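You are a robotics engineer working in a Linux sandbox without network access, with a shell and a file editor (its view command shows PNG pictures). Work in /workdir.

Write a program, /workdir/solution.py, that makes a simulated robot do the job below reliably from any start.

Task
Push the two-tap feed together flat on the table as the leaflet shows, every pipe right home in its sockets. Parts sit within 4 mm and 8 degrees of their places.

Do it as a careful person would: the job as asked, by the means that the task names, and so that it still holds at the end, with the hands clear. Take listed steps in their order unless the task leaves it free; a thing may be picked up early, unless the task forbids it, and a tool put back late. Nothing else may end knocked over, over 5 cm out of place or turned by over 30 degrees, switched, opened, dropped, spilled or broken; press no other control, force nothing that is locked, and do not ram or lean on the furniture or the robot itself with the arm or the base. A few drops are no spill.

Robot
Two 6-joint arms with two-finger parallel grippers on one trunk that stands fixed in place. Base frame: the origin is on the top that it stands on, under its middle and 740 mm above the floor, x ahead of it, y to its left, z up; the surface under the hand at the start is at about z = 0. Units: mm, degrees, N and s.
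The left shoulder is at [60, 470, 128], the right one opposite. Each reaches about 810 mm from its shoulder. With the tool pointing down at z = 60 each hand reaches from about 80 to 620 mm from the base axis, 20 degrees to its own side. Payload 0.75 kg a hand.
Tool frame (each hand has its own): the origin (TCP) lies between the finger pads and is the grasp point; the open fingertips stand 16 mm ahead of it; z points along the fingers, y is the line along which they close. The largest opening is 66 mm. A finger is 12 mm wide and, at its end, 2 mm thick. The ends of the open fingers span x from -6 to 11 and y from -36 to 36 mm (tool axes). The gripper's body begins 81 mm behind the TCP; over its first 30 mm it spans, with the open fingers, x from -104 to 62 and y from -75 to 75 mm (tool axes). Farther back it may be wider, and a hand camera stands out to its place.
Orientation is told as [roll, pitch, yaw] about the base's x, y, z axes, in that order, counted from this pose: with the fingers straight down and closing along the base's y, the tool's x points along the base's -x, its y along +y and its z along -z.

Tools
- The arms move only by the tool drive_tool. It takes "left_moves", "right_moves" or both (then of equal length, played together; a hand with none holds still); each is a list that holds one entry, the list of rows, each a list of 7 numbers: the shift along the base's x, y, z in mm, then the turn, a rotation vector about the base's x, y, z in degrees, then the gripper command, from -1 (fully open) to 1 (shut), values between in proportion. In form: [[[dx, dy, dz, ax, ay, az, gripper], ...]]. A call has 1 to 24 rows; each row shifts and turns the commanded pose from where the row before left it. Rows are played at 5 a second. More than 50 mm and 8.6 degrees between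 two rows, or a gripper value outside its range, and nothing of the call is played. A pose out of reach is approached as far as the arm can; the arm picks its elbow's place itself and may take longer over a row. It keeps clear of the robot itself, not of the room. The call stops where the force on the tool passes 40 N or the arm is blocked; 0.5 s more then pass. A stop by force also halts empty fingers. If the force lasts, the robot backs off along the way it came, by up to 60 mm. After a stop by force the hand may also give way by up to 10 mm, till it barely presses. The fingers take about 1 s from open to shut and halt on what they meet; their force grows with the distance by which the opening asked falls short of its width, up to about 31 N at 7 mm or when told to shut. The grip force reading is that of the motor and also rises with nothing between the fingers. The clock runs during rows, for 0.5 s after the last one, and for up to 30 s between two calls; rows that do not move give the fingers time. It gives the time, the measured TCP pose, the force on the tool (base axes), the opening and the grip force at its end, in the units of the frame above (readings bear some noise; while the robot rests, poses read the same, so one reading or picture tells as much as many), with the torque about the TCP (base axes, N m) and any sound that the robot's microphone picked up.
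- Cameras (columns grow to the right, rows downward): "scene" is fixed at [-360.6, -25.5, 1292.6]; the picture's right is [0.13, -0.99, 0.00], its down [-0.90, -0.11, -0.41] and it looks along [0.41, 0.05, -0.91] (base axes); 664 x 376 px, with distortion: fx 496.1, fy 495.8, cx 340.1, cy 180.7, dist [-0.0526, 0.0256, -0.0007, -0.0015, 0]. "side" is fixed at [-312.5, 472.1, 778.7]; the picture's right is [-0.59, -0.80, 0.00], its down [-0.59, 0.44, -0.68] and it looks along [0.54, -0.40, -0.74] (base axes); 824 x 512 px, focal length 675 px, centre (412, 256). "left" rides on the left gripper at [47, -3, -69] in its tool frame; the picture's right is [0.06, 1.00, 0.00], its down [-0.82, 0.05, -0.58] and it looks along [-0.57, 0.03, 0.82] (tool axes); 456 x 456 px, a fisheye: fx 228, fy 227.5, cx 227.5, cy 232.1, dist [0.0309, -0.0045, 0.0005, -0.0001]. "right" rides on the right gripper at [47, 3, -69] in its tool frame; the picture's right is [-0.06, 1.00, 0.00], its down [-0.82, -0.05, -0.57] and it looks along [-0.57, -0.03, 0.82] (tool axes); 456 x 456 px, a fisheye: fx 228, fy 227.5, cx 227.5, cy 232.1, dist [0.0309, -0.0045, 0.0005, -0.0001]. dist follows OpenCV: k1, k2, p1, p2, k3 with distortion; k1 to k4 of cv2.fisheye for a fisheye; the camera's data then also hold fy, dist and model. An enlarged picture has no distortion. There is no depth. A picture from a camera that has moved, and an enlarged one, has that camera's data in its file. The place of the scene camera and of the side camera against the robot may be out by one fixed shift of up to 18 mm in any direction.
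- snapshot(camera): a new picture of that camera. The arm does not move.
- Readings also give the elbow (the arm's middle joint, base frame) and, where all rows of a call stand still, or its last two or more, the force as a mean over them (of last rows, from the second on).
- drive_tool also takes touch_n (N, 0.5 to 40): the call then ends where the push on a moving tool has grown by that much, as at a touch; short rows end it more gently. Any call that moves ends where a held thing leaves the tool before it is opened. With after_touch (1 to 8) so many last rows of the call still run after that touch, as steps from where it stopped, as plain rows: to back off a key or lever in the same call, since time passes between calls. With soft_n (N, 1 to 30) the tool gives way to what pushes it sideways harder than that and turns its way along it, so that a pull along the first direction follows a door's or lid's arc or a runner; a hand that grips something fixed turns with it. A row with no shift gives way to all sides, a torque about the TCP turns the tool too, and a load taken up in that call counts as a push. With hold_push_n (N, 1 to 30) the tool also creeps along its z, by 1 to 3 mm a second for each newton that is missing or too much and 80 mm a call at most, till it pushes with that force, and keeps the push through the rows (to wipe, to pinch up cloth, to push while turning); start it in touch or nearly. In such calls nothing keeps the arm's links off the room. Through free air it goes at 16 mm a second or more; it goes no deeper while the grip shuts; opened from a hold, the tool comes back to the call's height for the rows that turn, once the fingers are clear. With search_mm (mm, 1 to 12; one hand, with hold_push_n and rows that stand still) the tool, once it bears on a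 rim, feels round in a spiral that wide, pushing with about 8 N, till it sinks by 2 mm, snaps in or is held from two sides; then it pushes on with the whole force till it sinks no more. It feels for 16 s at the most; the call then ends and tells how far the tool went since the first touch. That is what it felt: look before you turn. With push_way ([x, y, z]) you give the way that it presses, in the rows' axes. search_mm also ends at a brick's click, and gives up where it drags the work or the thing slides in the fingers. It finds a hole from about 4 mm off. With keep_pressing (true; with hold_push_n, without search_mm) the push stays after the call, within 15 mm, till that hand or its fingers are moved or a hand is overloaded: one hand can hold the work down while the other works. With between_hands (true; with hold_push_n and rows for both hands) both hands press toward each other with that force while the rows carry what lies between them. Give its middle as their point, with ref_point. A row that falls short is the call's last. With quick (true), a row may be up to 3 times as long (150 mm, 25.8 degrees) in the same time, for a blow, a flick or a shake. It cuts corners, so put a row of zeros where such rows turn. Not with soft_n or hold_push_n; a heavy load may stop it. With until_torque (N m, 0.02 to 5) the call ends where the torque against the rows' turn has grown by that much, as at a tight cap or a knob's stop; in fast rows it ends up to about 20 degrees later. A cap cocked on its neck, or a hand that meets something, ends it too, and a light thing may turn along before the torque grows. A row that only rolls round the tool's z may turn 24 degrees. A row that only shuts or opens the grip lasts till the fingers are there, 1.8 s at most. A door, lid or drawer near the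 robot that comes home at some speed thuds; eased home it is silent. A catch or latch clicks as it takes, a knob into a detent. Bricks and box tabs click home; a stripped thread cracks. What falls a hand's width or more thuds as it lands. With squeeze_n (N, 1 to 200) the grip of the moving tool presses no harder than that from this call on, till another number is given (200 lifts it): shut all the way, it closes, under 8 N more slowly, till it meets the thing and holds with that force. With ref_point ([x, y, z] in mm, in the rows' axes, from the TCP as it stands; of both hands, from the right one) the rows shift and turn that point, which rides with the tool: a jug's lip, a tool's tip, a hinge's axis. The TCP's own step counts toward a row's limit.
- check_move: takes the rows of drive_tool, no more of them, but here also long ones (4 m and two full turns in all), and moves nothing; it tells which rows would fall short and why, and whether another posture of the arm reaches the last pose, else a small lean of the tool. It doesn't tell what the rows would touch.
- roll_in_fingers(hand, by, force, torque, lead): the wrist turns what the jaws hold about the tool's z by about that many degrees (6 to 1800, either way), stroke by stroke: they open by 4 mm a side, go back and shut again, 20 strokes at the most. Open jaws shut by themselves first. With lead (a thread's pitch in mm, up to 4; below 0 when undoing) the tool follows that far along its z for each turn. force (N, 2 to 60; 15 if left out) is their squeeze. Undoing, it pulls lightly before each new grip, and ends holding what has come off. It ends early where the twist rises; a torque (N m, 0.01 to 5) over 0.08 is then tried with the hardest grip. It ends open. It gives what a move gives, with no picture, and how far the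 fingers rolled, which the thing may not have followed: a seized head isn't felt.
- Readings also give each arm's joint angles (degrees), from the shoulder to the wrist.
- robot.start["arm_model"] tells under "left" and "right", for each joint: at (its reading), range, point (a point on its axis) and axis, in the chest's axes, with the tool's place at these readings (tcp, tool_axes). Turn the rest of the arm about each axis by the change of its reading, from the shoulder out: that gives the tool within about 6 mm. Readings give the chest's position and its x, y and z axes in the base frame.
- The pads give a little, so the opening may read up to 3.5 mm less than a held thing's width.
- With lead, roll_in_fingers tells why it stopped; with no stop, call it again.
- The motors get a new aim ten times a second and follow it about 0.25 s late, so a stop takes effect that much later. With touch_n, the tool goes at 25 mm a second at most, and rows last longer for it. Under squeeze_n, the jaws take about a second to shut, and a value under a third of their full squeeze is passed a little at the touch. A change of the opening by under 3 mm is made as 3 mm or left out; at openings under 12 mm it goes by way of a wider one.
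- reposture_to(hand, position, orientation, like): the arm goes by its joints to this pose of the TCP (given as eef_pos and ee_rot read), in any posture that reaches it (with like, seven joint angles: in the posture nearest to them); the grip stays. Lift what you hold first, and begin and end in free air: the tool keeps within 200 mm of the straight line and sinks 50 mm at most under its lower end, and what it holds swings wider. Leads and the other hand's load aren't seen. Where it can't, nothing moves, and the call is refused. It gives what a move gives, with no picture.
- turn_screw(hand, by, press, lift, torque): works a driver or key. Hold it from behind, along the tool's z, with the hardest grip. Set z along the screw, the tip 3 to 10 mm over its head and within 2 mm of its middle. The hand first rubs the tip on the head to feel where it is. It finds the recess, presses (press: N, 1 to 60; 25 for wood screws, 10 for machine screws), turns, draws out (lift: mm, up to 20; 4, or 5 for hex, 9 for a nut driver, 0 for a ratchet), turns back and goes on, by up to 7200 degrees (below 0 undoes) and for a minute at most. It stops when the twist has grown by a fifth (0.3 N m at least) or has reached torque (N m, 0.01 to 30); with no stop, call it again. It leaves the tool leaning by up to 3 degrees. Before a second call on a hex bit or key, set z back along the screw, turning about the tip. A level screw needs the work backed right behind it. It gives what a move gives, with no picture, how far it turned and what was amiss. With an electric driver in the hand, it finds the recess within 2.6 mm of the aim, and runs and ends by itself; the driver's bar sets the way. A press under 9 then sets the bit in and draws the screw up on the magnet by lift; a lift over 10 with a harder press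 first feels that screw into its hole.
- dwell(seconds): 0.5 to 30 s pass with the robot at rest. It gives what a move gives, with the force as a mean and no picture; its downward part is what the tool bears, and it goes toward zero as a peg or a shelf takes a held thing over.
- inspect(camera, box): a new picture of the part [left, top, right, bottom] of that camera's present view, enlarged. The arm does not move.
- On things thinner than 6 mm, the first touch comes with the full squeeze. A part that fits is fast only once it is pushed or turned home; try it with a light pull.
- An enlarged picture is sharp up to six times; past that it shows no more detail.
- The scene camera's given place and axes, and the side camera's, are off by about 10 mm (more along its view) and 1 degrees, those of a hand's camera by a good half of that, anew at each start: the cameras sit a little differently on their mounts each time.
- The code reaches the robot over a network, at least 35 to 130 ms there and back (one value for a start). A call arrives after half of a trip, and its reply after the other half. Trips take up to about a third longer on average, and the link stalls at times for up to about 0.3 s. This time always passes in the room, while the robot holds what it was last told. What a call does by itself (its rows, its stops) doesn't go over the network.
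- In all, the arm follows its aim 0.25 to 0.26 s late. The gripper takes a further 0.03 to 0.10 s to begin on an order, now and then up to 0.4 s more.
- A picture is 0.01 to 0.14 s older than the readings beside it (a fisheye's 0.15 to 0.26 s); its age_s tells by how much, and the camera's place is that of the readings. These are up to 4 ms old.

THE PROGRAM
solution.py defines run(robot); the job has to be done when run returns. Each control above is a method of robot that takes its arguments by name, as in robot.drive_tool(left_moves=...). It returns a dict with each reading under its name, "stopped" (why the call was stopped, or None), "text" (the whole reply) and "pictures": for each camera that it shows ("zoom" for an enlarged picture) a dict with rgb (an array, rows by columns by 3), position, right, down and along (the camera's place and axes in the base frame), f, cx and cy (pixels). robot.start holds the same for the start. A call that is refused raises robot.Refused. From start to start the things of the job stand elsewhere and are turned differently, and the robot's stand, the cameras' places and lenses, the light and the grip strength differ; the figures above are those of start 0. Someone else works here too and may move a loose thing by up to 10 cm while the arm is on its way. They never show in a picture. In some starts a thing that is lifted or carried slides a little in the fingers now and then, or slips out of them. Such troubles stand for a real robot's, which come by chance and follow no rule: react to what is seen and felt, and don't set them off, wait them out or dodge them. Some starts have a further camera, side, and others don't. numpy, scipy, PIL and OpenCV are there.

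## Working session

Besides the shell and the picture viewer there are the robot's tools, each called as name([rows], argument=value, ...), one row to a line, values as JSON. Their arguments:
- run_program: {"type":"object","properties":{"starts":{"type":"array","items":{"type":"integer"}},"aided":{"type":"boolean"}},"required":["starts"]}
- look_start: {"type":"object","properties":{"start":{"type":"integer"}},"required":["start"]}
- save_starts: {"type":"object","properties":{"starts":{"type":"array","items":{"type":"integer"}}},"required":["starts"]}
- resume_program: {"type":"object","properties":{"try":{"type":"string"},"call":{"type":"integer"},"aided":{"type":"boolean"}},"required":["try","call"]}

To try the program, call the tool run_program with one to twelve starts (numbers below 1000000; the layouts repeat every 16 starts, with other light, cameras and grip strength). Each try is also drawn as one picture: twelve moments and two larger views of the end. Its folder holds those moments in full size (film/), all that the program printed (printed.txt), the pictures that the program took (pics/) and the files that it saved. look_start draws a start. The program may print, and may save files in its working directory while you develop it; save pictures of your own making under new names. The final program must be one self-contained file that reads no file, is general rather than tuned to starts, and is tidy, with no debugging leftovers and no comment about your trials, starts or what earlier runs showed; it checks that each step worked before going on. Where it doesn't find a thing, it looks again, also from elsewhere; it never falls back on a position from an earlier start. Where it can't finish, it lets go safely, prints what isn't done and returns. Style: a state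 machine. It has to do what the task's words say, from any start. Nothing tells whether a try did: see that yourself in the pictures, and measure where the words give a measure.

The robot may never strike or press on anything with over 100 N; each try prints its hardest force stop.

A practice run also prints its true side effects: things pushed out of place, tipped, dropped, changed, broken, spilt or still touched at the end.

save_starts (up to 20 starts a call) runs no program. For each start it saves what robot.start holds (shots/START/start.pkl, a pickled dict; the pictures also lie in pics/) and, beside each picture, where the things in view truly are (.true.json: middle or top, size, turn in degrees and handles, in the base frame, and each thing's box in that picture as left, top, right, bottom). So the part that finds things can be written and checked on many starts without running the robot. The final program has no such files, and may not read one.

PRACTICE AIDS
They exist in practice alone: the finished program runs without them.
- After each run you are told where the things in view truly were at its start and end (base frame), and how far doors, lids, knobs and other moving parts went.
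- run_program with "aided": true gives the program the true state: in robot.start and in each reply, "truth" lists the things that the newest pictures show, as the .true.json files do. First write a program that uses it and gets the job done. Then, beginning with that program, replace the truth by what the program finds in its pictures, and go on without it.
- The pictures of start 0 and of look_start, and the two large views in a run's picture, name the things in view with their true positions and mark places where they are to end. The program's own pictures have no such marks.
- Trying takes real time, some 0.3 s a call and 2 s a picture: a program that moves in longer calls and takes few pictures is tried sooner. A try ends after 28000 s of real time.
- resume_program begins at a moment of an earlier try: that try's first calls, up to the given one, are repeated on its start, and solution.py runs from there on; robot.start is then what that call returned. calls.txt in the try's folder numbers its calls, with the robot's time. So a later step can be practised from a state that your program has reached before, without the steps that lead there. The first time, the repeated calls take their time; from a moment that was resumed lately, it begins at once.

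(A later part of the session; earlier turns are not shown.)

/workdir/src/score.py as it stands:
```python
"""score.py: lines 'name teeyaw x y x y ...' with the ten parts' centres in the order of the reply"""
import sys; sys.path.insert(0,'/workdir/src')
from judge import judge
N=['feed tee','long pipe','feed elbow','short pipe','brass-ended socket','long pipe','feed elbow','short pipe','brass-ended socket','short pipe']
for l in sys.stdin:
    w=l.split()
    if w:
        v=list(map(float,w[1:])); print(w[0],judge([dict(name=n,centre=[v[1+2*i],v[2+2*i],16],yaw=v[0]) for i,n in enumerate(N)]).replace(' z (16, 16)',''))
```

```bash
cd /workdir; python src/score.py > tmp/score_052.txt <<'E'
6012 -89 167 1 153 -67 135 122 207 2 64 -136 151 69 138 -121 100 -136 62 137 97 137
6013 -90 193 10 178 -58 163 -111 233 9 89 -127 178 78 162 131 125 -127 89 145 124 145
6014 -91 195 21 179 -47 163 -99 234 21 92 158 180 89 165 142 125 -114 90 -113 127 157
6015 -90 194 -18 179 -86 164 104 233 -18 91 119 179 51 163 -139 125 -154 90 -153 127 119
6016 -91 206 -13 189 -82 177 108 245 -14 104 124 192 55 173 -135 135 -150 100 -149 139 124
6017 -88 200 -17 183 51 175 -140 240 -16 103 -158 188 -87 166 103 128 117 92 115 138 -157
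6018 -89 181 17 167 -52 150 138 112 153 76 152 165 85 152 -105 114 -120 79 -120 220 17
6019 -90 204 -7 189 62 172 -127 134 -141 98 -140 188 -74 175 115 243 -7 103 131 138 131
6020 -92 201 -4 187 65 173 118 128 -138 101 136 183 -72 166 -124 136 135 92 -137 240 -5
6021 -90 221 6 205 74 190 -115 152 -130 115 141 205 -63 188 126 150 141 116 -129 260 6
6022 -90 180 -5 165 63 150 116 219 -5 77 131 164 -73 148 -125 109 -140 74 -138 112 131
6023 -90 193 -7 177 -75 161 -128 123 -143 87 -142 178 61 163 114 125 129 89 130 232 -7
E
cat tmp/score_052.txt
```

```text
6012 TRUE tee-frame max 2.3 best-fit max 1.5 | lp(-0.3,0.7) lp(-0.3,0.3) el(-1.0,1.1) el(1.0,-0.1) sp(-1.2,0.9) sp(-0.2,-0.9) sp(-0.3,1.1) so(-1.8,1.4) so(-0.8,-1.4)
6013 TRUE tee-frame max 1.5 best-fit max 1.1 | lp(0.0,0.5) lp(0.0,0.5) el(-0.5,0.0) el(0.5,1.0) sp(1.0,-0.5) sp(1.0,0.5) sp(1.0,1.1) so(1.0,0.0) so(1.0,-0.0)
6014 TRUE tee-frame max 2.2 best-fit max 1.0 | lp(0.3,-0.7) lp(0.3,0.7) el(0.0,-1.1) el(0.0,1.1) sp(1.2,-1.9) sp(0.2,0.9) sp(-0.7,0.1) so(0.8,-1.4) so(-0.2,1.4)
6015 TRUE tee-frame max 1.8 best-fit max 1.0 | lp(-1.0,0.5) lp(0.0,0.5) el(-1.5,1.0) el(0.5,-0.0) sp(-1.0,1.5) sp(0.0,-0.5) sp(0.0,0.1) so(-1.0,1.0) so(-1.0,-0.0)
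6016 TRUE tee-frame max 2.2 best-fit max 1.3 | lp(0.3,0.3) lp(1.3,-0.3) el(0.0,-0.1) el(2.1,0.1) sp(0.2,-0.9) sp(2.2,-0.1) sp(0.3,0.1) so(0.8,-0.4) so(1.8,0.4)
6017 TRUE tee-frame max 2.6 best-fit max 1.2 | lp(-0.6,0.9) lp(1.5,1.1) el(-0.6,1.2) el(1.6,1.7) sp(-0.4,1.2) sp(1.8,1.7) sp(0.4,1.1) so(0.3,0.7) so(1.5,2.1)
6018 TRUE tee-frame max 2.4 best-fit max 1.2 | lp(-0.3,0.7) lp(0.7,0.3) el(-1.0,2.1) el(1.0,-0.1) sp(-1.2,1.9) sp(-0.2,-0.9) sp(0.7,0.1) so(-0.8,1.4) so(-0.8,-0.4)
6019 TRUE tee-frame max 3.6 best-fit max 0.9 | lp(-1.0,0.5) lp(-1.0,-0.5) el(-1.5,2.0) el(-0.5,-1.0) sp(-2.0,2.5) sp(-2.0,-1.5) sp(0.0,0.1) so(-2.0,3.0) so(-3.0,-2.0)
6020 TRUE tee-frame max 1.5 best-fit max 0.8 | lp(-0.5,-0.9) lp(0.6,-0.1) el(-0.4,-1.2) el(0.6,0.2) sp(-0.6,-1.3) sp(0.5,0.2) sp(-0.4,0.1) so(-0.4,-0.8) so(0.7,-0.3)
6021 TRUE tee-frame max 2.7 best-fit max 1.8 | lp(0.0,-0.5) lp(1.0,-0.5) el(0.5,-2.0) el(0.5,-0.0) sp(1.0,-2.5) sp(0.0,-0.5) sp(0.0,0.1) so(1.0,-2.0) so(-1.0,-1.0)
6022 TRUE tee-frame max 3.6 best-fit max 1.9 | lp(0.0,0.5) lp(0.0,-0.5) el(-0.5,1.0) el(-0.5,-1.0) sp(0.0,0.5) sp(-1.0,-2.5) sp(0.0,0.1) so(0.0,1.0) so(-3.0,-2.0)
6023 TRUE tee-frame max 2.2 best-fit max 0.8 | lp(0.0,0.5) lp(0.0,-0.5) el(-0.5,1.0) el(0.5,-1.0) sp(0.0,0.5) sp(0.0,-1.5) sp(0.0,0.1) so(-1.0,0.0) so(-1.0,-2.0)
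```

View /workdir/runs/052_start6017/film.png

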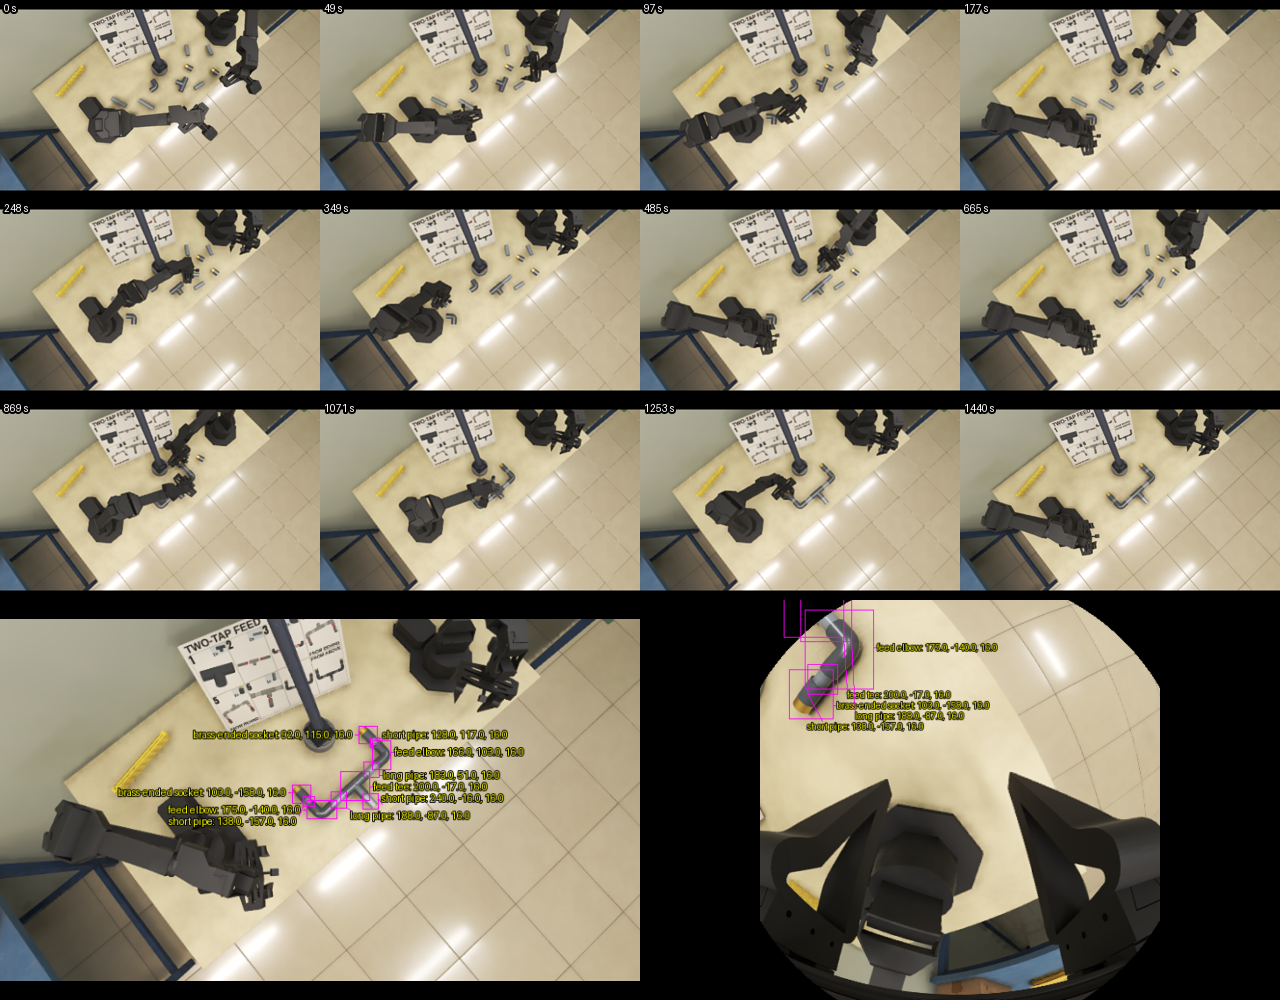

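run_program(starts=[6024,6025,6026,6027,81233,81236,81237,81240,402119,402122,777771,777774])

```text
start 6024: the program ran to its end; ended at 1184 s after 695 calls; force stops 0; side effects: none; picture: runs/053_start6024/film.png
truly, at the start (base frame, mm): feed tee middle [131.0, -14.0, 16.0], turned 142.0 degrees; long pipe middle [11.0, -218.0, 13.0], turned 83.0 degrees; feed elbow middle [148.0, -207.0, 16.0], turned -45.0 degrees; short pipe middle [-85.0, 117.0, 13.0], turned 109.0 degrees; brass-ended socket middle [10.0, 115.0, 16.0], turned 51.0 degrees; long pipe middle [46.0, -304.0, 13.0], turned 95.0 degrees; feed elbow middle [253.0, -286.0, 16.0], turned 169.0 degrees; short pipe middle [12.0, 325.0, 13.0], turned 103.0 degrees; brass-ended socket middle [147.0, 145.0, 16.0], turned 84.0 degrees; short pipe middle [227.0, 104.0, 13.0], turned 62.0 degrees
truly, at the end (base frame, mm): feed tee middle [182.0, 11.0, 16.0], turned -90.0 degrees; long pipe middle [166.0, 79.0, 16.0], turned 180.0 degrees; feed elbow middle [151.0, 132.0, 16.0], turned -180.0 degrees; short pipe middle [112.0, -124.0, 16.0], turned 89.0 degrees; brass-ended socket middle [77.0, -124.0, 16.0], turned 89.0 degrees; long pipe middle [166.0, -57.0, 16.0], turned 180.0 degrees; feed elbow middle [150.0, -110.0, 16.0], turned 89.0 degrees; short pipe middle [221.0, 11.0, 16.0], turned -90.0 degrees; brass-ended socket middle [78.0, 147.0, 16.0], turned 89.0 degrees; short pipe middle [113.0, 147.0, 16.0], turned -130.0 degrees
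Setback: a move was cut short: left hand out of reach, approached as far as the arm can
The feed is together.

start 6025: the program ran to its end; ended at 1168 s after 703 calls; force stops 0; side effects: none; picture: runs/053_start6025/film.png
truly, at the start (base frame, mm): feed tee middle [346.0, 1.0, 16.0], turned -58.0 degrees; long pipe middle [277.0, 143.0, 13.0], turned -74.0 degrees; feed elbow middle [28.0, 268.0, 16.0], turned 7.0 degrees; short pipe middle [154.0, -254.0, 13.0], turned -98.0 degrees; brass-ended socket middle [3.0, -122.0, 16.0], turned -55.0 degrees; long pipe middle [266.0, 222.0, 13.0], turned -76.0 degrees; feed elbow middle [218.0, 7.0, 16.0], turned -154.0 degrees; short pipe middle [338.0, -209.0, 13.0], turned -71.0 degrees; brass-ended socket middle [63.0, -317.0, 16.0], turned -94.0 degrees; short pipe middle [122.0, -151.0, 13.0], turned -167.0 degrees; two-tap feed leaflet middle [530.0, -1.0, 133.0], turned -90.0 degrees; duct tape middle [538.0, -550.0, 24.0], turned -90.0 degrees
truly, at the end (base frame, mm): feed tee middle [170.0, -22.0, 16.0], turned -91.0 degrees; long pipe middle [154.0, -90.0, 16.0], turned 180.0 degrees; feed elbow middle [142.0, 99.0, 16.0], turned 179.0 degrees; short pipe middle [100.0, -157.0, 16.0], turned 87.0 degrees; brass-ended socket middle [69.0, 117.0, 16.0], turned 88.0 degrees; long pipe middle [156.0, 47.0, 16.0], turned 178.0 degrees; feed elbow middle [138.0, -142.0, 16.0], turned 89.0 degrees; short pipe middle [104.0, 116.0, 16.0], turned -91.0 degrees; brass-ended socket middle [65.0, -155.0, 16.0], turned 86.0 degrees; short pipe middle [209.0, -22.0, 16.0], turned 179.0 degrees; folding rule middle [538.0, 420.0, 17.0], turned -78.0 degrees; duct tape middle [538.0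, -550.0, 24.0], turned -90.0 degrees
The feed is together.

start 6026: the program ran to its end; ended at 1782 s after 1029 calls; force stops 1, the hardest at 46 N; side effects: none; picture: runs/053_start6026/film.png
truly, at the start (base frame, mm): feed tee middle [328.0, 19.0, 16.0], turned -178.0 degrees; long pipe middle [298.0, 251.0, 13.0], turned -113.0 degrees; feed elbow middle [238.0, 151.0, 16.0], turned -45.0 degrees; short pipe middle [265.0, -148.0, 13.0], turned -77.0 degrees; brass-ended socket middle [121.0, -33.0, 16.0], turned -110.0 degrees; long pipe middle [168.0, 341.0, 13.0], turned -90.0 degrees; feed elbow middle [62.0, 140.0, 16.0], turned 16.0 degrees; short pipe middle [174.0, -137.0, 13.0], turned -89.0 degrees; brass-ended socket middle [167.0, -224.0, 16.0], turned -80.0 degrees; short pipe middle [50.0, -170.0, 13.0], turned -179.0 degrees; two-tap feed leaflet middle [515.0, 164.0, 133.0], turned -84.0 degrees; duct tape middle [538.0, -450.0, 24.0], turned -90.0 degrees
truly, at the end (base frame, mm): feed tee middle [161.0, 3.0, 16.0], turned -89.0 degrees; long pipe middle [147.0, -66.0, 16.0], turned -179.0 degrees; feed elbow middle [132.0, -119.0, 16.0], turned 91.0 degrees; short pipe middle [89.0, 136.0, 16.0], turned -87.0 degrees; brass-ended socket middle [54.0, 135.0, 16.0], turned 92.0 degrees; long pipe middle [144.0, 71.0, 16.0], turned 2.0 degrees; feed elbow middle [127.0, 123.0, 16.0], turned -178.0 degrees; short pipe middle [201.0, 3.0, 16.0], turned -89.0 degrees; brass-ended socket middle [59.0, -135.0, 16.0], turned 91.0 degrees; short pipe middle [95.0, -135.0, 16.0], turned 79.0 degrees; two-tap feed leaflet middle [515.0, 164.0, 133.0], turned -84.0 degrees; duct tape middle [538.0, -450.0, 24.0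], turned -90.0 degrees; folding rule middle [538.0, 520.0, 17.0], turned -78.0 degrees
Setback: a move was cut short: stopped in row 6 (right hand): the force on the tool passed its limit at 46 N (the readings are from after the stop); the commanded pose is now the measured one
The feed is together.

start 6027: the program ran to its end; ended at 1271 s after 727 calls; force stops 0; side effects: none; picture: runs/053_start6027/film.png
truly, at the start (base frame, mm): feed tee middle [258.0, -97.0, 16.0], turned -165.0 degrees; long pipe middle [304.0, 65.0, 13.0], turned -70.0 degrees; feed elbow middle [118.0, 185.0, 16.0], turned 72.0 degrees; short pipe middle [335.0, -179.0, 13.0], turned -73.0 degrees; brass-ended socket middle [217.0, -184.0, 16.0], turned -106.0 degrees; long pipe middle [227.0, 133.0, 13.0], turned -87.0 degrees; feed elbow middle [151.0, 54.0, 16.0], turned -168.0 degrees; short pipe middle [241.0, -361.0, 13.0], turned -77.0 degrees; brass-ended socket middle [85.0, -228.0, 16.0], turned -98.0 degrees; short pipe middle [4.0, -121.0, 13.0], turned 178.0 degrees; two-tap feed leaflet middle [514.0, -25.0, 133.0], turned -84.0 degrees; duct tape middle [538.0, -550.0, 24.0], turned -90.0 degrees
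truly, at the end (base frame, mm): feed tee middle [164.0, -7.0, 16.0], turned -92.0 degrees; long pipe middle [146.0, -75.0, 16.0], turned -2.0 degrees; feed elbow middle [137.0, 115.0, 16.0], turned 178.0 degrees; short pipe middle [203.0, -8.0, 16.0], turned -92.0 degrees; brass-ended socket middle [64.0, 131.0, 16.0], turned 91.0 degrees; long pipe middle [150.0, 62.0, 16.0], turned 178.0 degrees; feed elbow middle [129.0, -127.0, 16.0], turned 88.0 degrees; short pipe middle [90.0, -141.0, 16.0], turned 88.0 degrees; brass-ended socket middle [54.0, -140.0, 16.0], turned 88.0 degrees; short pipe middle [99.0, 131.0, 16.0], turned -48.0 degrees; folding rule middle [538.0, 420.0, 17.0], turned -78.0 degrees; duct tape middle [538.0, -550.0, 24.0], turned -90.0 degrees; two-tap feed leaflet middle [514.0, -25.0, 133.0], turned -84.0 degrees
The feed is together.

start 81233: the program ran to its end; ended at 1409 s after 805 calls; force stops 0; side effects: none; picture: runs/053_start81233/film.png
truly, at the start (base frame, mm): feed tee middle [159.0, 35.0, 16.0], turned 117.0 degrees; long pipe middle [121.0, -206.0, 13.0], turned 109.0 degrees; feed elbow middle [131.0, -328.0, 16.0], turned -133.0 degrees; short pipe middle [21.0, 207.0, 13.0], turned 58.0 degrees; brass-ended socket middle [115.0, 140.0, 16.0], turned 110.0 degrees; long pipe middle [4.0, -323.0, 13.0], turned 112.0 degrees; feed elbow middle [60.0, -102.0, 16.0], turned 175.0 degrees; short pipe middle [113.0, 318.0, 13.0], turned 71.0 degrees; brass-ended socket middle [239.0, 246.0, 16.0], turned 101.0 degrees; short pipe middle [240.0, 112.0, 13.0], turned 24.0 degrees
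truly, at the end (base frame, mm): feed tee middle [176.0, 5.0, 16.0], turned -89.0 degrees; long pipe middle [160.0, 73.0, 16.0], turned -179.0 degrees; feed elbow middle [147.0, -117.0, 16.0], turned 92.0 degrees; short pipe middle [109.0, -133.0, 16.0], turned -89.0 degrees; brass-ended socket middle [74.0, -133.0, 16.0], turned 91.0 degrees; long pipe middle [161.0, -63.0, 16.0], turned -179.0 degrees; feed elbow middle [143.0, 125.0, 16.0], turned -178.0 degrees; short pipe middle [215.0, 6.0, 16.0], turned 91.0 degrees; brass-ended socket middle [70.0, 138.0, 16.0], turned 92.0 degrees; short pipe middle [105.0, 140.0, 16.0], turned -87.0 degrees
Setback: a move was cut short: right hand out of reach, approached as far as the arm can
The feed is together.

start 81236: the program ran to its end; ended at 1243 s after 749 calls; force stops 0; side effects: none; picture: runs/053_start81236/film.png
truly, at the start (base frame, mm): feed tee middle [184.0, -274.0, 16.0], turned 163.0 degrees; long pipe middle [-12.0, -131.0, 13.0], turned 107.0 degrees; feed elbow middle [105.0, 89.0, 16.0], turned -17.0 degrees; short pipe middle [31.0, 183.0, 13.0], turned 115.0 degrees; brass-ended socket middle [169.0, 171.0, 16.0], turned 89.0 degrees; long pipe middle [42.0, -214.0, 13.0], turned 118.0 degrees; feed elbow middle [149.0, -24.0, 16.0], turned 145.0 degrees; short pipe middle [-122.0, 256.0, 13.0], turned 62.0 degrees; brass-ended socket middle [133.0, 260.0, 16.0], turned 89.0 degrees; short pipe middle [266.0, 192.0, 13.0], turned 54.0 degrees
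truly, at the end (base frame, mm): feed tee middle [204.0, 4.0, 16.0], turned -91.0 degrees; long pipe middle [190.0, 72.0, 16.0], turned 179.0 degrees; feed elbow middle [176.0, 125.0, 16.0], turned 178.0 degrees; short pipe middle [134.0, -131.0, 16.0], turned 88.0 degrees; brass-ended socket middle [103.0, 142.0, 16.0], turned 89.0 degrees; long pipe middle [188.0, -64.0, 16.0], turned 0.0 degrees; feed elbow middle [172.0, -117.0, 16.0], turned 89.0 degrees; short pipe middle [243.0, 3.0, 16.0], turned 89.0 degrees; brass-ended socket middle [99.0, -130.0, 16.0], turned 89.0 degrees; short pipe middle [138.0, 141.0, 16.0], turned -28.0 degrees
The feed is together.

start 81237: the program ran to its end; ended at 1477 s after 870 calls; force stops 0; side effects: none; picture: runs/053_start81237/film.png
truly, at the start (base frame, mm): feed tee middle [280.0, -262.0, 16.0], turned -104.0 degrees; long pipe middle [115.0, -279.0, 13.0], turned 83.0 degrees; feed elbow middle [231.0, -140.0, 16.0], turned -119.0 degrees; short pipe middle [167.0, 46.0, 13.0], turned 122.0 degrees; brass-ended socket middle [160.0, 117.0, 16.0], turned 86.0 degrees; long pipe middle [-8.0, -291.0, 13.0], turned 91.0 degrees; feed elbow middle [80.0, -195.0, 16.0], turned 146.0 degrees; short pipe middle [-39.0, 224.0, 13.0], turned 100.0 degrees; brass-ended socket middle [180.0, 225.0, 16.0], turned 121.0 degrees; short pipe middle [306.0, 141.0, 13.0], turned 23.0 degrees
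truly, at the end (base frame, mm): feed tee middle [259.0, -25.0, 16.0], turned -95.0 degrees; long pipe middle [249.0, 44.0, 16.0], turned 175.0 degrees; feed elbow middle [218.0, -142.0, 16.0], turned 85.0 degrees; short pipe middle [179.0, -155.0, 16.0], turned 85.0 degrees; brass-ended socket middle [166.0, 118.0, 16.0], turned 86.0 degrees; long pipe middle [238.0, -91.0, 16.0], turned -5.0 degrees; feed elbow middle [238.0, 98.0, 16.0], turned 176.0 degrees; short pipe middle [201.0, 116.0, 16.0], turned -94.0 degrees; brass-ended socket middle [143.0, -152.0, 16.0], turned 87.0 degrees; short pipe middle [298.0, -28.0, 16.0], turned 175.0 degrees
Setback: the left short pipe does not go home
The feed is together.

start 81240: the program ran to its end; ended at 1423 s after 866 calls; force stops 0; side effects: none; picture: runs/053_start81240/film.png
truly, at the start (base frame, mm): feed tee middle [131.0, -14.0, 16.0], turned 142.0 degrees; long pipe middle [11.0, -218.0, 13.0], turned 83.0 degrees; feed elbow middle [148.0, -207.0, 16.0], turned -45.0 degrees; short pipe middle [-85.0, 117.0, 13.0], turned 109.0 degrees; brass-ended socket middle [10.0, 115.0, 16.0], turned 51.0 degrees; long pipe middle [46.0, -304.0, 13.0], turned 95.0 degrees; feed elbow middle [253.0, -286.0, 16.0], turned 169.0 degrees; short pipe middle [12.0, 325.0, 13.0], turned 103.0 degrees; brass-ended socket middle [147.0, 145.0, 16.0], turned 84.0 degrees; short pipe middle [227.0, 104.0, 13.0], turned 62.0 degrees
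truly, at the end (base frame, mm): feed tee middle [185.0, 6.0, 16.0], turned -85.0 degrees; long pipe middle [164.0, 72.0, 16.0], turned -175.0 degrees; feed elbow middle [143.0, 123.0, 16.0], turned -174.0 degrees; short pipe middle [225.0, 9.0, 16.0], turned 95.0 degrees; brass-ended socket middle [69.0, 131.0, 16.0], turned 95.0 degrees; long pipe middle [176.0, -64.0, 16.0], turned -175.0 degrees; feed elbow middle [166.0, -118.0, 16.0], turned 96.0 degrees; short pipe middle [104.0, 134.0, 16.0], turned 96.0 degrees; brass-ended socket middle [95.0, -141.0, 16.0], turned 95.0 degrees; short pipe middle [130.0, -138.0, 16.0], turned 10.0 degrees
The feed is together.

start 402119: the program ran to its end; ended at 1204 s after 703 calls; force stops 0; side effects: none; picture: runs/053_start402119/film.png
truly, at the start (base frame, mm): feed tee middle [177.0, -2.0, 16.0], turned -70.0 degrees; long pipe middle [227.0, 259.0, 13.0], turned -76.0 degrees; feed elbow middle [32.0, 118.0, 16.0], turned -36.0 degrees; short pipe middle [166.0, -219.0, 13.0], turned -65.0 degrees; brass-ended socket middle [231.0, -116.0, 16.0], turned -90.0 degrees; long pipe middle [295.0, 365.0, 13.0], turned -119.0 degrees; feed elbow middle [114.0, 322.0, 16.0], turned 56.0 degrees; short pipe middle [323.0, -108.0, 13.0], turned -122.0 degrees; brass-ended socket middle [109.0, -121.0, 16.0], turned -65.0 degrees; short pipe middle [91.0, -34.0, 13.0], turned -157.0 degrees; two-tap feed leaflet middle [522.0, -82.0, 133.0], turned -84.0 degrees; folding rule middle [538.0, 520.0, 17.0], turned -78.0 degrees
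truly, at the end (base frame, mm): feed tee middle [189.0, 2.0, 16.0], turned -88.0 degrees; long pipe middle [175.0, -67.0, 16.0], turned -178.0 degrees; feed elbow middle [162.0, -120.0, 16.0], turned 92.0 degrees; short pipe middle [125.0, -136.0, 16.0], turned -89.0 degrees; brass-ended socket middle [79.0, 134.0, 16.0], turned 131.0 degrees; long pipe middle [171.0, 70.0, 16.0], turned 3.0 degrees; feed elbow middle [153.0, 121.0, 16.0], turned -178.0 degrees; short pipe middle [115.0, 135.0, 16.0], turned -88.0 degrees; brass-ended socket middle [89.0, -137.0, 16.0], turned 92.0 degrees; short pipe middle [228.0, 3.0, 16.0], turned -178.0 degrees; duct tape middle [538.0, -450.0, 24.0], turned -90.0 degrees; folding rule middle [538.0, 520.0, 17.0], turned -78.0 degrees; two-tap feed leaflet middle [522.0, -82.0, 133.0], turned -84.0 degrees
The feed is together.

start 402122: the program ran to its end; ended at 1220 s after 716 calls; force stops 0; side effects: none; picture: runs/053_start402122/film.png
truly, at the start (base frame, mm): feed tee middle [328.0, 19.0, 16.0], turned -178.0 degrees; long pipe middle [298.0, 251.0, 13.0], turned -113.0 degrees; feed elbow middle [238.0, 151.0, 16.0], turned -45.0 degrees; short pipe middle [265.0, -148.0, 13.0], turned -77.0 degrees; brass-ended socket middle [121.0, -33.0, 16.0], turned -110.0 degrees; long pipe middle [168.0, 341.0, 13.0], turned -90.0 degrees; feed elbow middle [62.0, 140.0, 16.0], turned 16.0 degrees; short pipe middle [174.0, -137.0, 13.0], turned -89.0 degrees; brass-ended socket middle [167.0, -224.0, 16.0], turned -80.0 degrees; short pipe middle [50.0, -170.0, 13.0], turned -179.0 degrees; two-tap feed leaflet middle [515.0, 164.0, 133.0], turned -84.0 degrees; duct tape middle [538.0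, -450.0, 24.0], turned -90.0 degrees
truly, at the end (base frame, mm): feed tee middle [192.0, 13.0, 16.0], turned -86.0 degrees; long pipe middle [182.0, -56.0, 16.0], turned -176.0 degrees; feed elbow middle [170.0, -110.0, 16.0], turned 94.0 degrees; short pipe middle [231.0, 16.0, 16.0], turned 94.0 degrees; brass-ended socket middle [78.0, 142.0, 16.0], turned 94.0 degrees; long pipe middle [171.0, 80.0, 16.0], turned 5.0 degrees; feed elbow middle [152.0, 132.0, 16.0], turned -176.0 degrees; short pipe middle [133.0, -128.0, 16.0], turned -85.0 degrees; brass-ended socket middle [97.0, -132.0, 16.0], turned 97.0 degrees; short pipe middle [113.0, 145.0, 16.0], turned -178.0 degrees; two-tap feed leaflet middle [515.0, 164.0, 133.0], turned -84.0 degrees; duct tape middle [538.0, -450.0, 24.0], turned -90.0 degrees; folding rule middle [538.0, 520.0, 17.0], turned -78.0 degrees
Setback: the joint of the left elbow is not clearly seen
Setback: the right short pipe does not go home
The feed is together.

start 777771: the program ran to its end; ended at 1284 s after 735 calls; force stops 0; side effects: none; picture: runs/053_start777771/film.png
truly, at the start (base frame, mm): feed tee middle [258.0, -97.0, 16.0], turned -165.0 degrees; long pipe middle [304.0, 65.0, 13.0], turned -70.0 degrees; feed elbow middle [118.0, 185.0, 16.0], turned 72.0 degrees; short pipe middle [335.0, -178.0, 13.0], turned -73.0 degrees; brass-ended socket middle [217.0, -184.0, 16.0], turned -106.0 degrees; long pipe middle [227.0, 133.0, 13.0], turned -87.0 degrees; feed elbow middle [151.0, 54.0, 16.0], turned -168.0 degrees; short pipe middle [242.0, -361.0, 13.0], turned -77.0 degrees; brass-ended socket middle [85.0, -228.0, 16.0], turned -98.0 degrees; short pipe middle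 [4.0, -121.0, 13.0], turned 178.0 degrees; two-tap feed leaflet middle [514.0, -25.0, 133.0], turned -84.0 degrees
truly, at the end (base frame, mm): feed tee middle [163.0, 3.0, 16.0], turned -88.0 degrees; long pipe middle [149.0, -66.0, 16.0], turned 2.0 degrees; feed elbow middle [129.0, 123.0, 16.0], turned -179.0 degrees; short pipe middle [202.0, 4.0, 16.0], turned -88.0 degrees; brass-ended socket middle [55.0, 136.0, 16.0], turned 91.0 degrees; long pipe middle [145.0, 71.0, 16.0], turned -179.0 degrees; feed elbow middle [135.0, -119.0, 16.0], turned 91.0 degrees; short pipe middle [98.0, -134.0, 16.0], turned 90.0 degrees; brass-ended socket middle [62.0, -134.0, 16.0], turned 91.0 degrees; short pipe middle [91.0, 137.0, 16.0], turned -126.0 degrees; folding rule middle [538.0, 420.0, 17.0], turned -78.0 degrees; duct tape middle [538.0, -550.0, 24.0], turned -90.0 degrees; two-tap feed leaflet middle [514.0, -25.0, 133.0], turned -84.0 degrees
The feed is together.

start 777774: the program ran to its end; ended at 1140 s after 655 calls; force stops 0; side effects: none; picture: runs/053_start777774/film.png
truly, at the start (base frame, mm): feed tee middle [205.0, 27.0, 16.0], turned -131.0 degrees; long pipe middle [265.0, 132.0, 13.0], turned -97.0 degrees; feed elbow middle [189.0, -92.0, 16.0], turned -75.0 degrees; short pipe middle [246.0, -250.0, 13.0], turned -94.0 degrees; brass-ended socket middle [241.0, -174.0, 16.0], turned -55.0 degrees; long pipe middle [211.0, 198.0, 13.0], turned -92.0 degrees; feed elbow middle [236.0, 335.0, 16.0], turned 127.0 degrees; short pipe middle [243.0, -352.0, 13.0], turned -101.0 degrees; brass-ended socket middle [154.0, -242.0, 16.0], turned -101.0 degrees; short pipe middle [49.0, -222.0, 13.0], turned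 -123.0 degrees; two-tap feed leaflet middle [515.0, -95.0, 133.0], turned -85.0 degrees; folding rule middle [538.0, 420.0, 17.0], turned -78.0 degrees
truly, at the end (base frame, mm): feed tee middle [158.0, -12.0, 16.0], turned -90.0 degrees; long pipe middle [144.0, -82.0, 16.0], turned 1.0 degrees; feed elbow middle [129.0, -134.0, 16.0], turned 90.0 degrees; short pipe middle [197.0, -12.0, 16.0], turned -90.0 degrees; brass-ended socket middle [55.0, 123.0, 16.0], turned 90.0 degrees; long pipe middle [143.0, 56.0, 16.0], turned 179.0 degrees; feed elbow middle [128.0, 109.0, 16.0], turned -180.0 degrees; short pipe middle [91.0, -149.0, 16.0], turned 89.0 degrees; brass-ended socket middle [56.0, -149.0, 16.0], turned 90.0 degrees; short pipe middle [90.0, 124.0, 16.0], turned -87.0 degrees; folding rule middle [538.0, 420.0, 17.0], turned -78.0 degrees; two-tap feed leaflet middle [515.0, -95.0, 133.0], turned -85.0 degrees; duct tape middle [538.0, -550.0, 24.0], turned -90.0 degrees
The feed is together.
```

```bash
cd /workdir; python src/score.py > tmp/score_053.txt <<'E'
6024 -90 182 11 166 79 151 132 112 -124 77 -124 166 -57 150 -110 221 11 78 147 113 147
6025 -91 170 -22 154 -90 142 99 100 -157 69 117 156 47 138 -142 104 116 65 -155 209 -22
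6026 -89 161 3 147 -66 132 -119 89 136 54 135 144 71 127 123 201 3 59 -135 95 -135
6027 -92 164 -7 146 -75 137 115 203 -8 64 131 150 62 129 -127 90 -141 54 -140 99 131
81233 -89 176 5 160 73 147 -117 109 -133 74 -133 161 -63 143 125 215 6 70 138 105 140
81236 -91 204 4 190 72 176 125 134 -131 103 142 188 -64 172 -117 243 3 99 -130 138 141
81237 -95 259 -25 249 44 218 -142 179 -155 166 118 238 -91 238 98 201 116 143 -152 298 -28
81240 -85 185 6 164 72 143 123 225 9 69 131 176 -64 166 -118 104 134 95 -141 130 -138
402119 -88 189 2 175 -67 162 -120 125 -136 79 134 171 70 153 121 115 135 89 -137 228 3
402122 -86 192 13 182 -56 170 -110 231 16 78 142 171 80 152 132 133 -128 97 -132 113 145
777771 -88 163 3 149 -66 129 123 202 4 55 136 145 71 135 -119 98 -134 62 -134 91 137
777774 -90 158 -12 144 -82 129 -134 197 -12 55 123 143 56 128 109 91 -149 56 -149 90 124
E
cat tmp/score_053.txt; ls runs/053_start402119/film | tr '\n' ' '; ls runs/053_start402119/pics | grep png | tail -8
```

```text
6024 TRUE tee-frame max 1.8 best-fit max 0.9 | lp(0.0,-0.5) lp(0.0,-0.5) el(-0.5,0.0) el(0.5,-1.0) sp(0.0,-0.5) sp(-1.0,-1.5) sp(0.0,0.1) so(0.0,0.0) so(-1.0,-1.0)
6025 TRUE tee-frame max 1.8 best-fit max 1.0 | lp(-0.7,0.3) lp(0.3,0.7) el(0.0,0.9) el(0.0,1.1) sp(-0.8,0.1) sp(0.2,0.9) sp(-0.7,0.1) so(-1.2,0.6) so(-1.2,1.3)
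6026 TRUE tee-frame max 2.3 best-fit max 1.3 | lp(-0.3,-0.3) lp(0.7,0.3) el(-0.1,-0.9) el(1.0,-0.1) sp(1.8,-1.2) sp(0.8,0.1) sp(0.7,1.1) so(2.2,-0.7) so(0.2,-0.4)
6027 TRUE tee-frame max 1.7 best-fit max 1.1 | lp(-0.5,-0.9) lp(0.6,-0.1) el(-0.5,-0.2) el(0.6,0.2) sp(0.4,-1.3) sp(0.5,-0.8) sp(-0.4,0.1) so(1.6,-0.8) so(0.8,-1.3)
81233 TRUE tee-frame max 1.2 best-fit max 1.1 | lp(-0.3,0.7) lp(-0.3,-0.7) el(-0.1,0.1) el(1.0,-0.1) sp(-0.2,-0.1) sp(0.8,-0.9) sp(-0.3,0.1) so(1.2,0.3) so(0.2,-0.4)
81236 TRUE tee-frame max 1.5 best-fit max 0.9 | lp(0.3,0.3) lp(0.3,0.7) el(0.0,0.9) el(1.0,1.1) sp(0.2,0.1) sp(0.2,0.9) sp(0.3,0.1) so(-0.2,0.6) so(-0.2,1.4)
81237 TRUE tee-frame max 2.0 best-fit max 1.1 | lp(0.1,-0.5) lp(-0.4,0.3) el(-0.2,-0.6) el(-0.4,0.4) sp(0.6,-1.6) sp(0.5,0.1) sp(-0.4,0.2) so(1.6,-1.1) so(0.6,-0.5)
81240 TRUE tee-frame max 3.0 best-fit max 1.3 | lp(0.4,0.3) lp(0.9,0.4) el(0.3,-0.6) el(1.4,1.3) sp(1.4,-1.0) sp(2.7,1.2) sp(0.5,1.2) so(1.4,-0.7) so(2.6,1.5)
402119 TRUE tee-frame max 1.3 best-fit max 0.8 | lp(-0.6,-0.1) lp(0.5,-0.9) el(0.3,-0.8) el(0.5,-0.2) sp(0.5,-0.8) sp(-0.3,-0.3) sp(0.4,0.1) so(0.2,-1.3) so(-0.6,-0.8)
402122 TRUE tee-frame max 2.2 best-fit max 2.1 | lp(-0.3,-0.8) lp(0.1,0.7) el(-1.0,-0.6) el(0.7,0.5) sp(-1.2,-1.1) sp(0.5,-0.2) sp(-0.3,0.2) so(-0.6,-0.7) so(2.0,-0.9)
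777771 TRUE tee-frame max 3.1 best-fit max 1.5 | lp(-0.6,-0.1) lp(0.5,-0.9) el(-0.6,1.2) el(0.4,-1.2) sp(-0.4,1.2) sp(-1.4,-1.2) sp(0.4,0.1) so(-0.7,0.7) so(-2.6,-1.7)
777774 TRUE tee-frame max 2.5 best-fit max 1.5 | lp(0.0,0.5) lp(2.0,1.5) el(-0.5,1.0) el(1.5,2.0) sp(0.0,0.5) sp(1.0,1.5) sp(0.0,0.1) so(1.0,1.0) so(1.0,2.0)
00_0s.png 01_44s.png 02_90s.png 03_139s.png 04_198s.png 05_277s.png 06_424s.png 07_584s.png 08_759s.png 09_888s.png 10_1036s.png 11_1204s.png 731_right.png
733_right.png
739_left.png
743_left.png
747_left.png
749_left.png
755_right.png
757_right.png
```

View /workdir/runs/053_start402119/film.png

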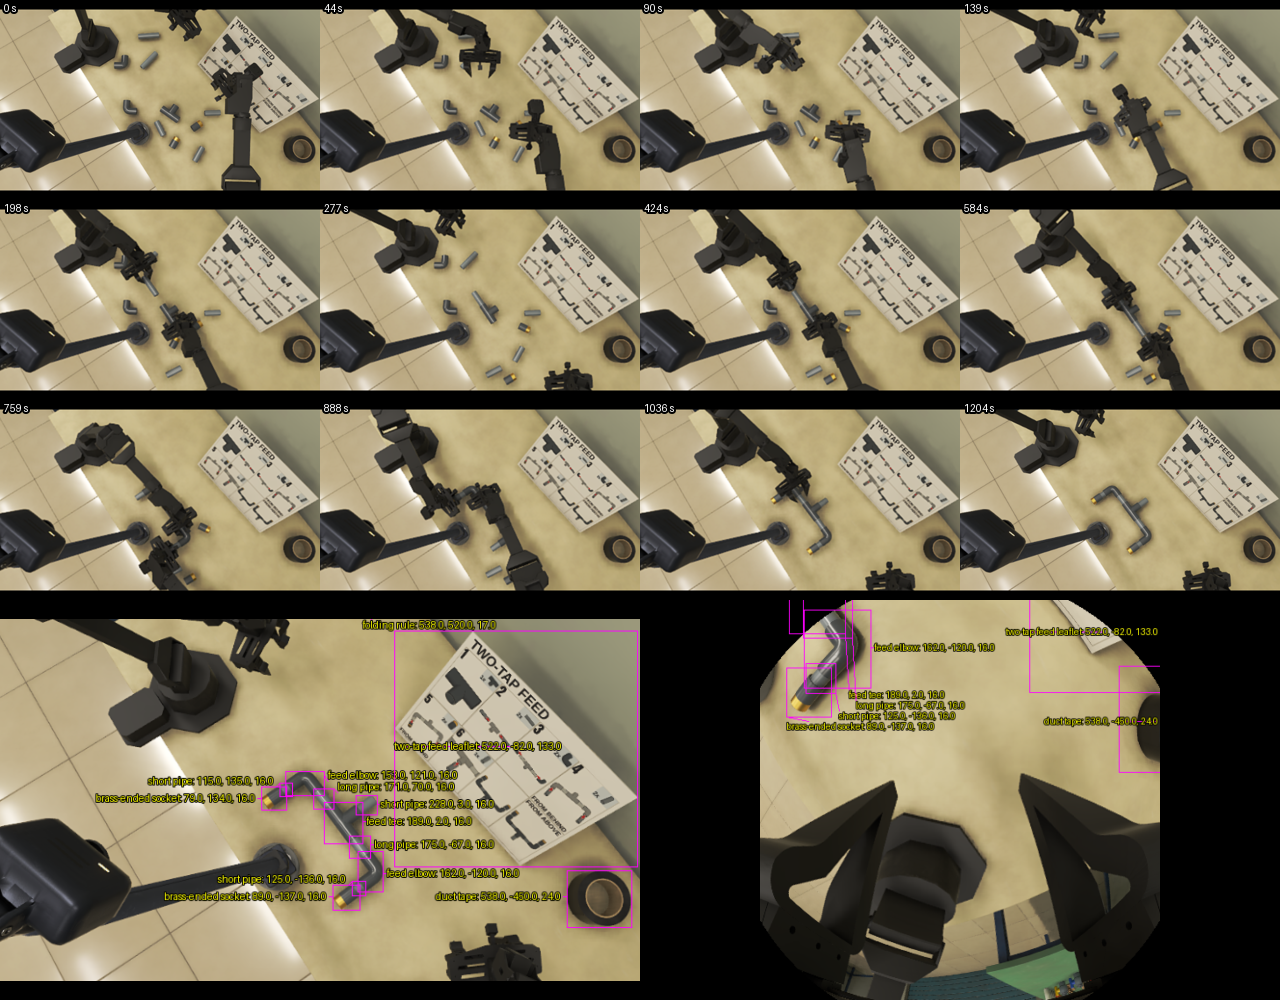

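```bash
cd /workdir; python - <<'P'
import cv2,numpy as np
ims=[cv2.resize(cv2.imread(f'runs/053_start402119/pics/{f}.png'),(760,760),interpolation=cv2.INTER_CUBIC) for f in ('747_left','749_left')]
cv2.imwrite('tmp/v1.png',np.hstack(ims))
P
```

```text
(no output)
```

View /workdir/tmp/v1.png

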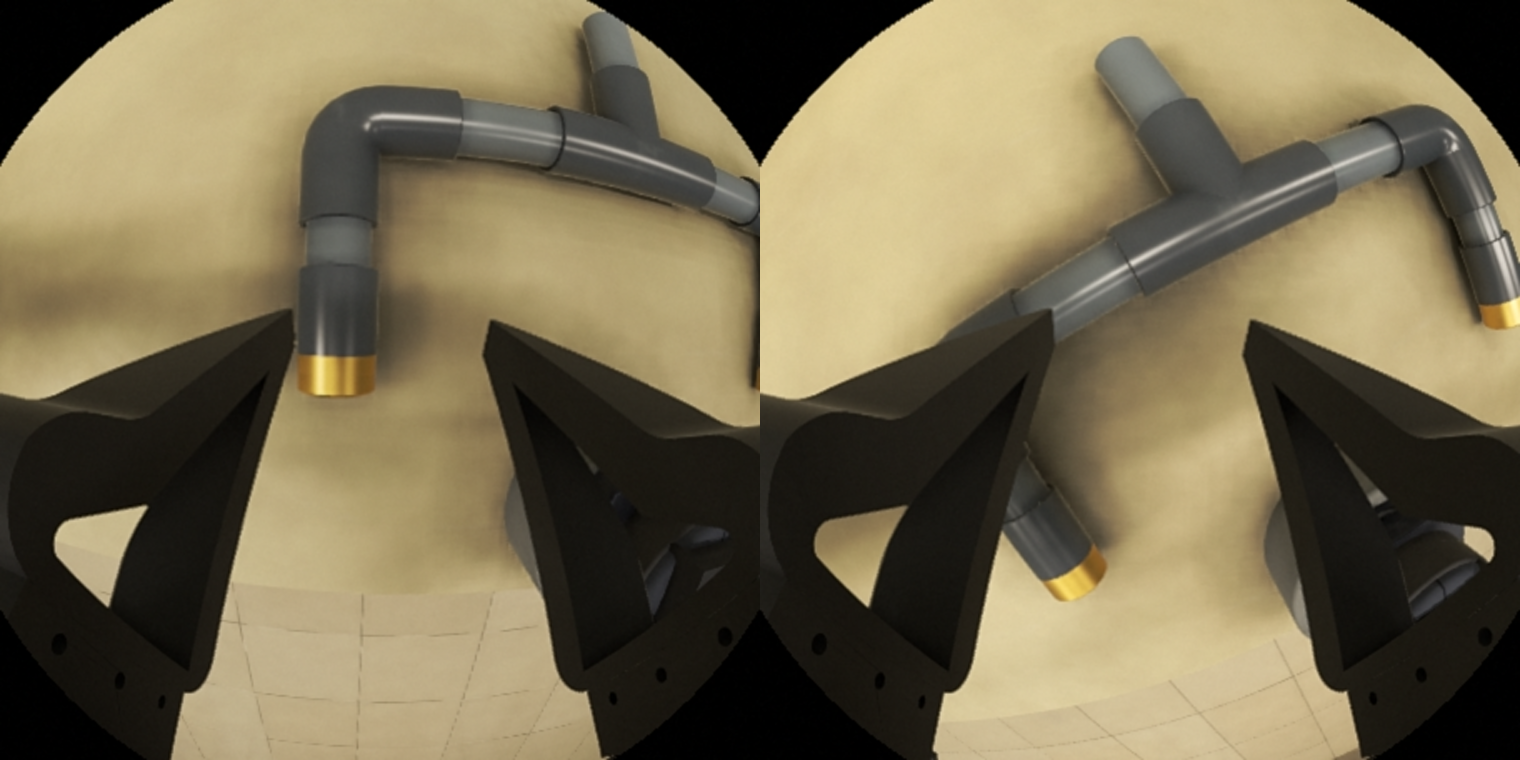

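```bash
cd /workdir; grep -n -i "force\|stopped" runs/053_start6026/calls.txt | head -5; head -3 runs/053_start6026/calls.txt | cut -c1-200; cat runs/053_start6026/printed.txt
```

```text
1 2.2 s drive_tool
2 2.3 s snapshot
3 4.7 s drive_tool
Setback: a move was cut short: stopped in row 6 (right hand): the force on the tool passed its limit at 46 N (the readings are from after the stop); the commanded pose is now the measured one
The feed is together.
```

```bash
cd /workdir; cmp solution.py runs/053_start777774/solution.py && cmp solution.py runs/052_start6012/solution.py && echo "same as tested"; grep -n "^import\|^from" solution.py; grep -n -i "open(\|pickle\|imwrite\|imread\|truth\|debug\|todo\|trial\|start [0-9]" solution.py; grep -n "print(" solution.py; grep -n "#" solution.py | grep -v "# -----"; sed -n 1,22p solution.py
```

```text
same as tested
9:import copy
10:import itertools
12:import cv2
13:import numpy as np
14:from scipy.ndimage import gaussian_filter1d
1481:                print("Setback:", setback)
1919:                print("Setback:", setback)
1926:        print("Not done: " + "; ".join(undone) if undone else "The feed is together.")
495:            kernels[HIDDEN] = 0.85 * weights * covered * abs(T[2, 0])  # an upright bore is dark
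"""Pushes the two-tap feed together flat on the table, in the order of the leaflet.

The hand cameras keep a map of the ten parts, and of how far the hands truly are from where they are read.
The tee is laid between the arms. For each further part one hand steadies the feed while the other lines the
part up under both cameras and pushes it home; loose parts are moved out of the way, or handed across by way
of the table, as needed. At the end the whole feed is measured, and what is off its place is nudged.
The state machine is the class Job.
"""
import copy
import itertools

import cv2
import numpy as np
from scipy.ndimage import gaussian_filter1d

# ---------------------------------------------------------------- geometry (mm, degrees)

EX, EY, EZ = np.eye(3)
NO_BALLS = np.zeros((0, 4))


def rot(vector):
```

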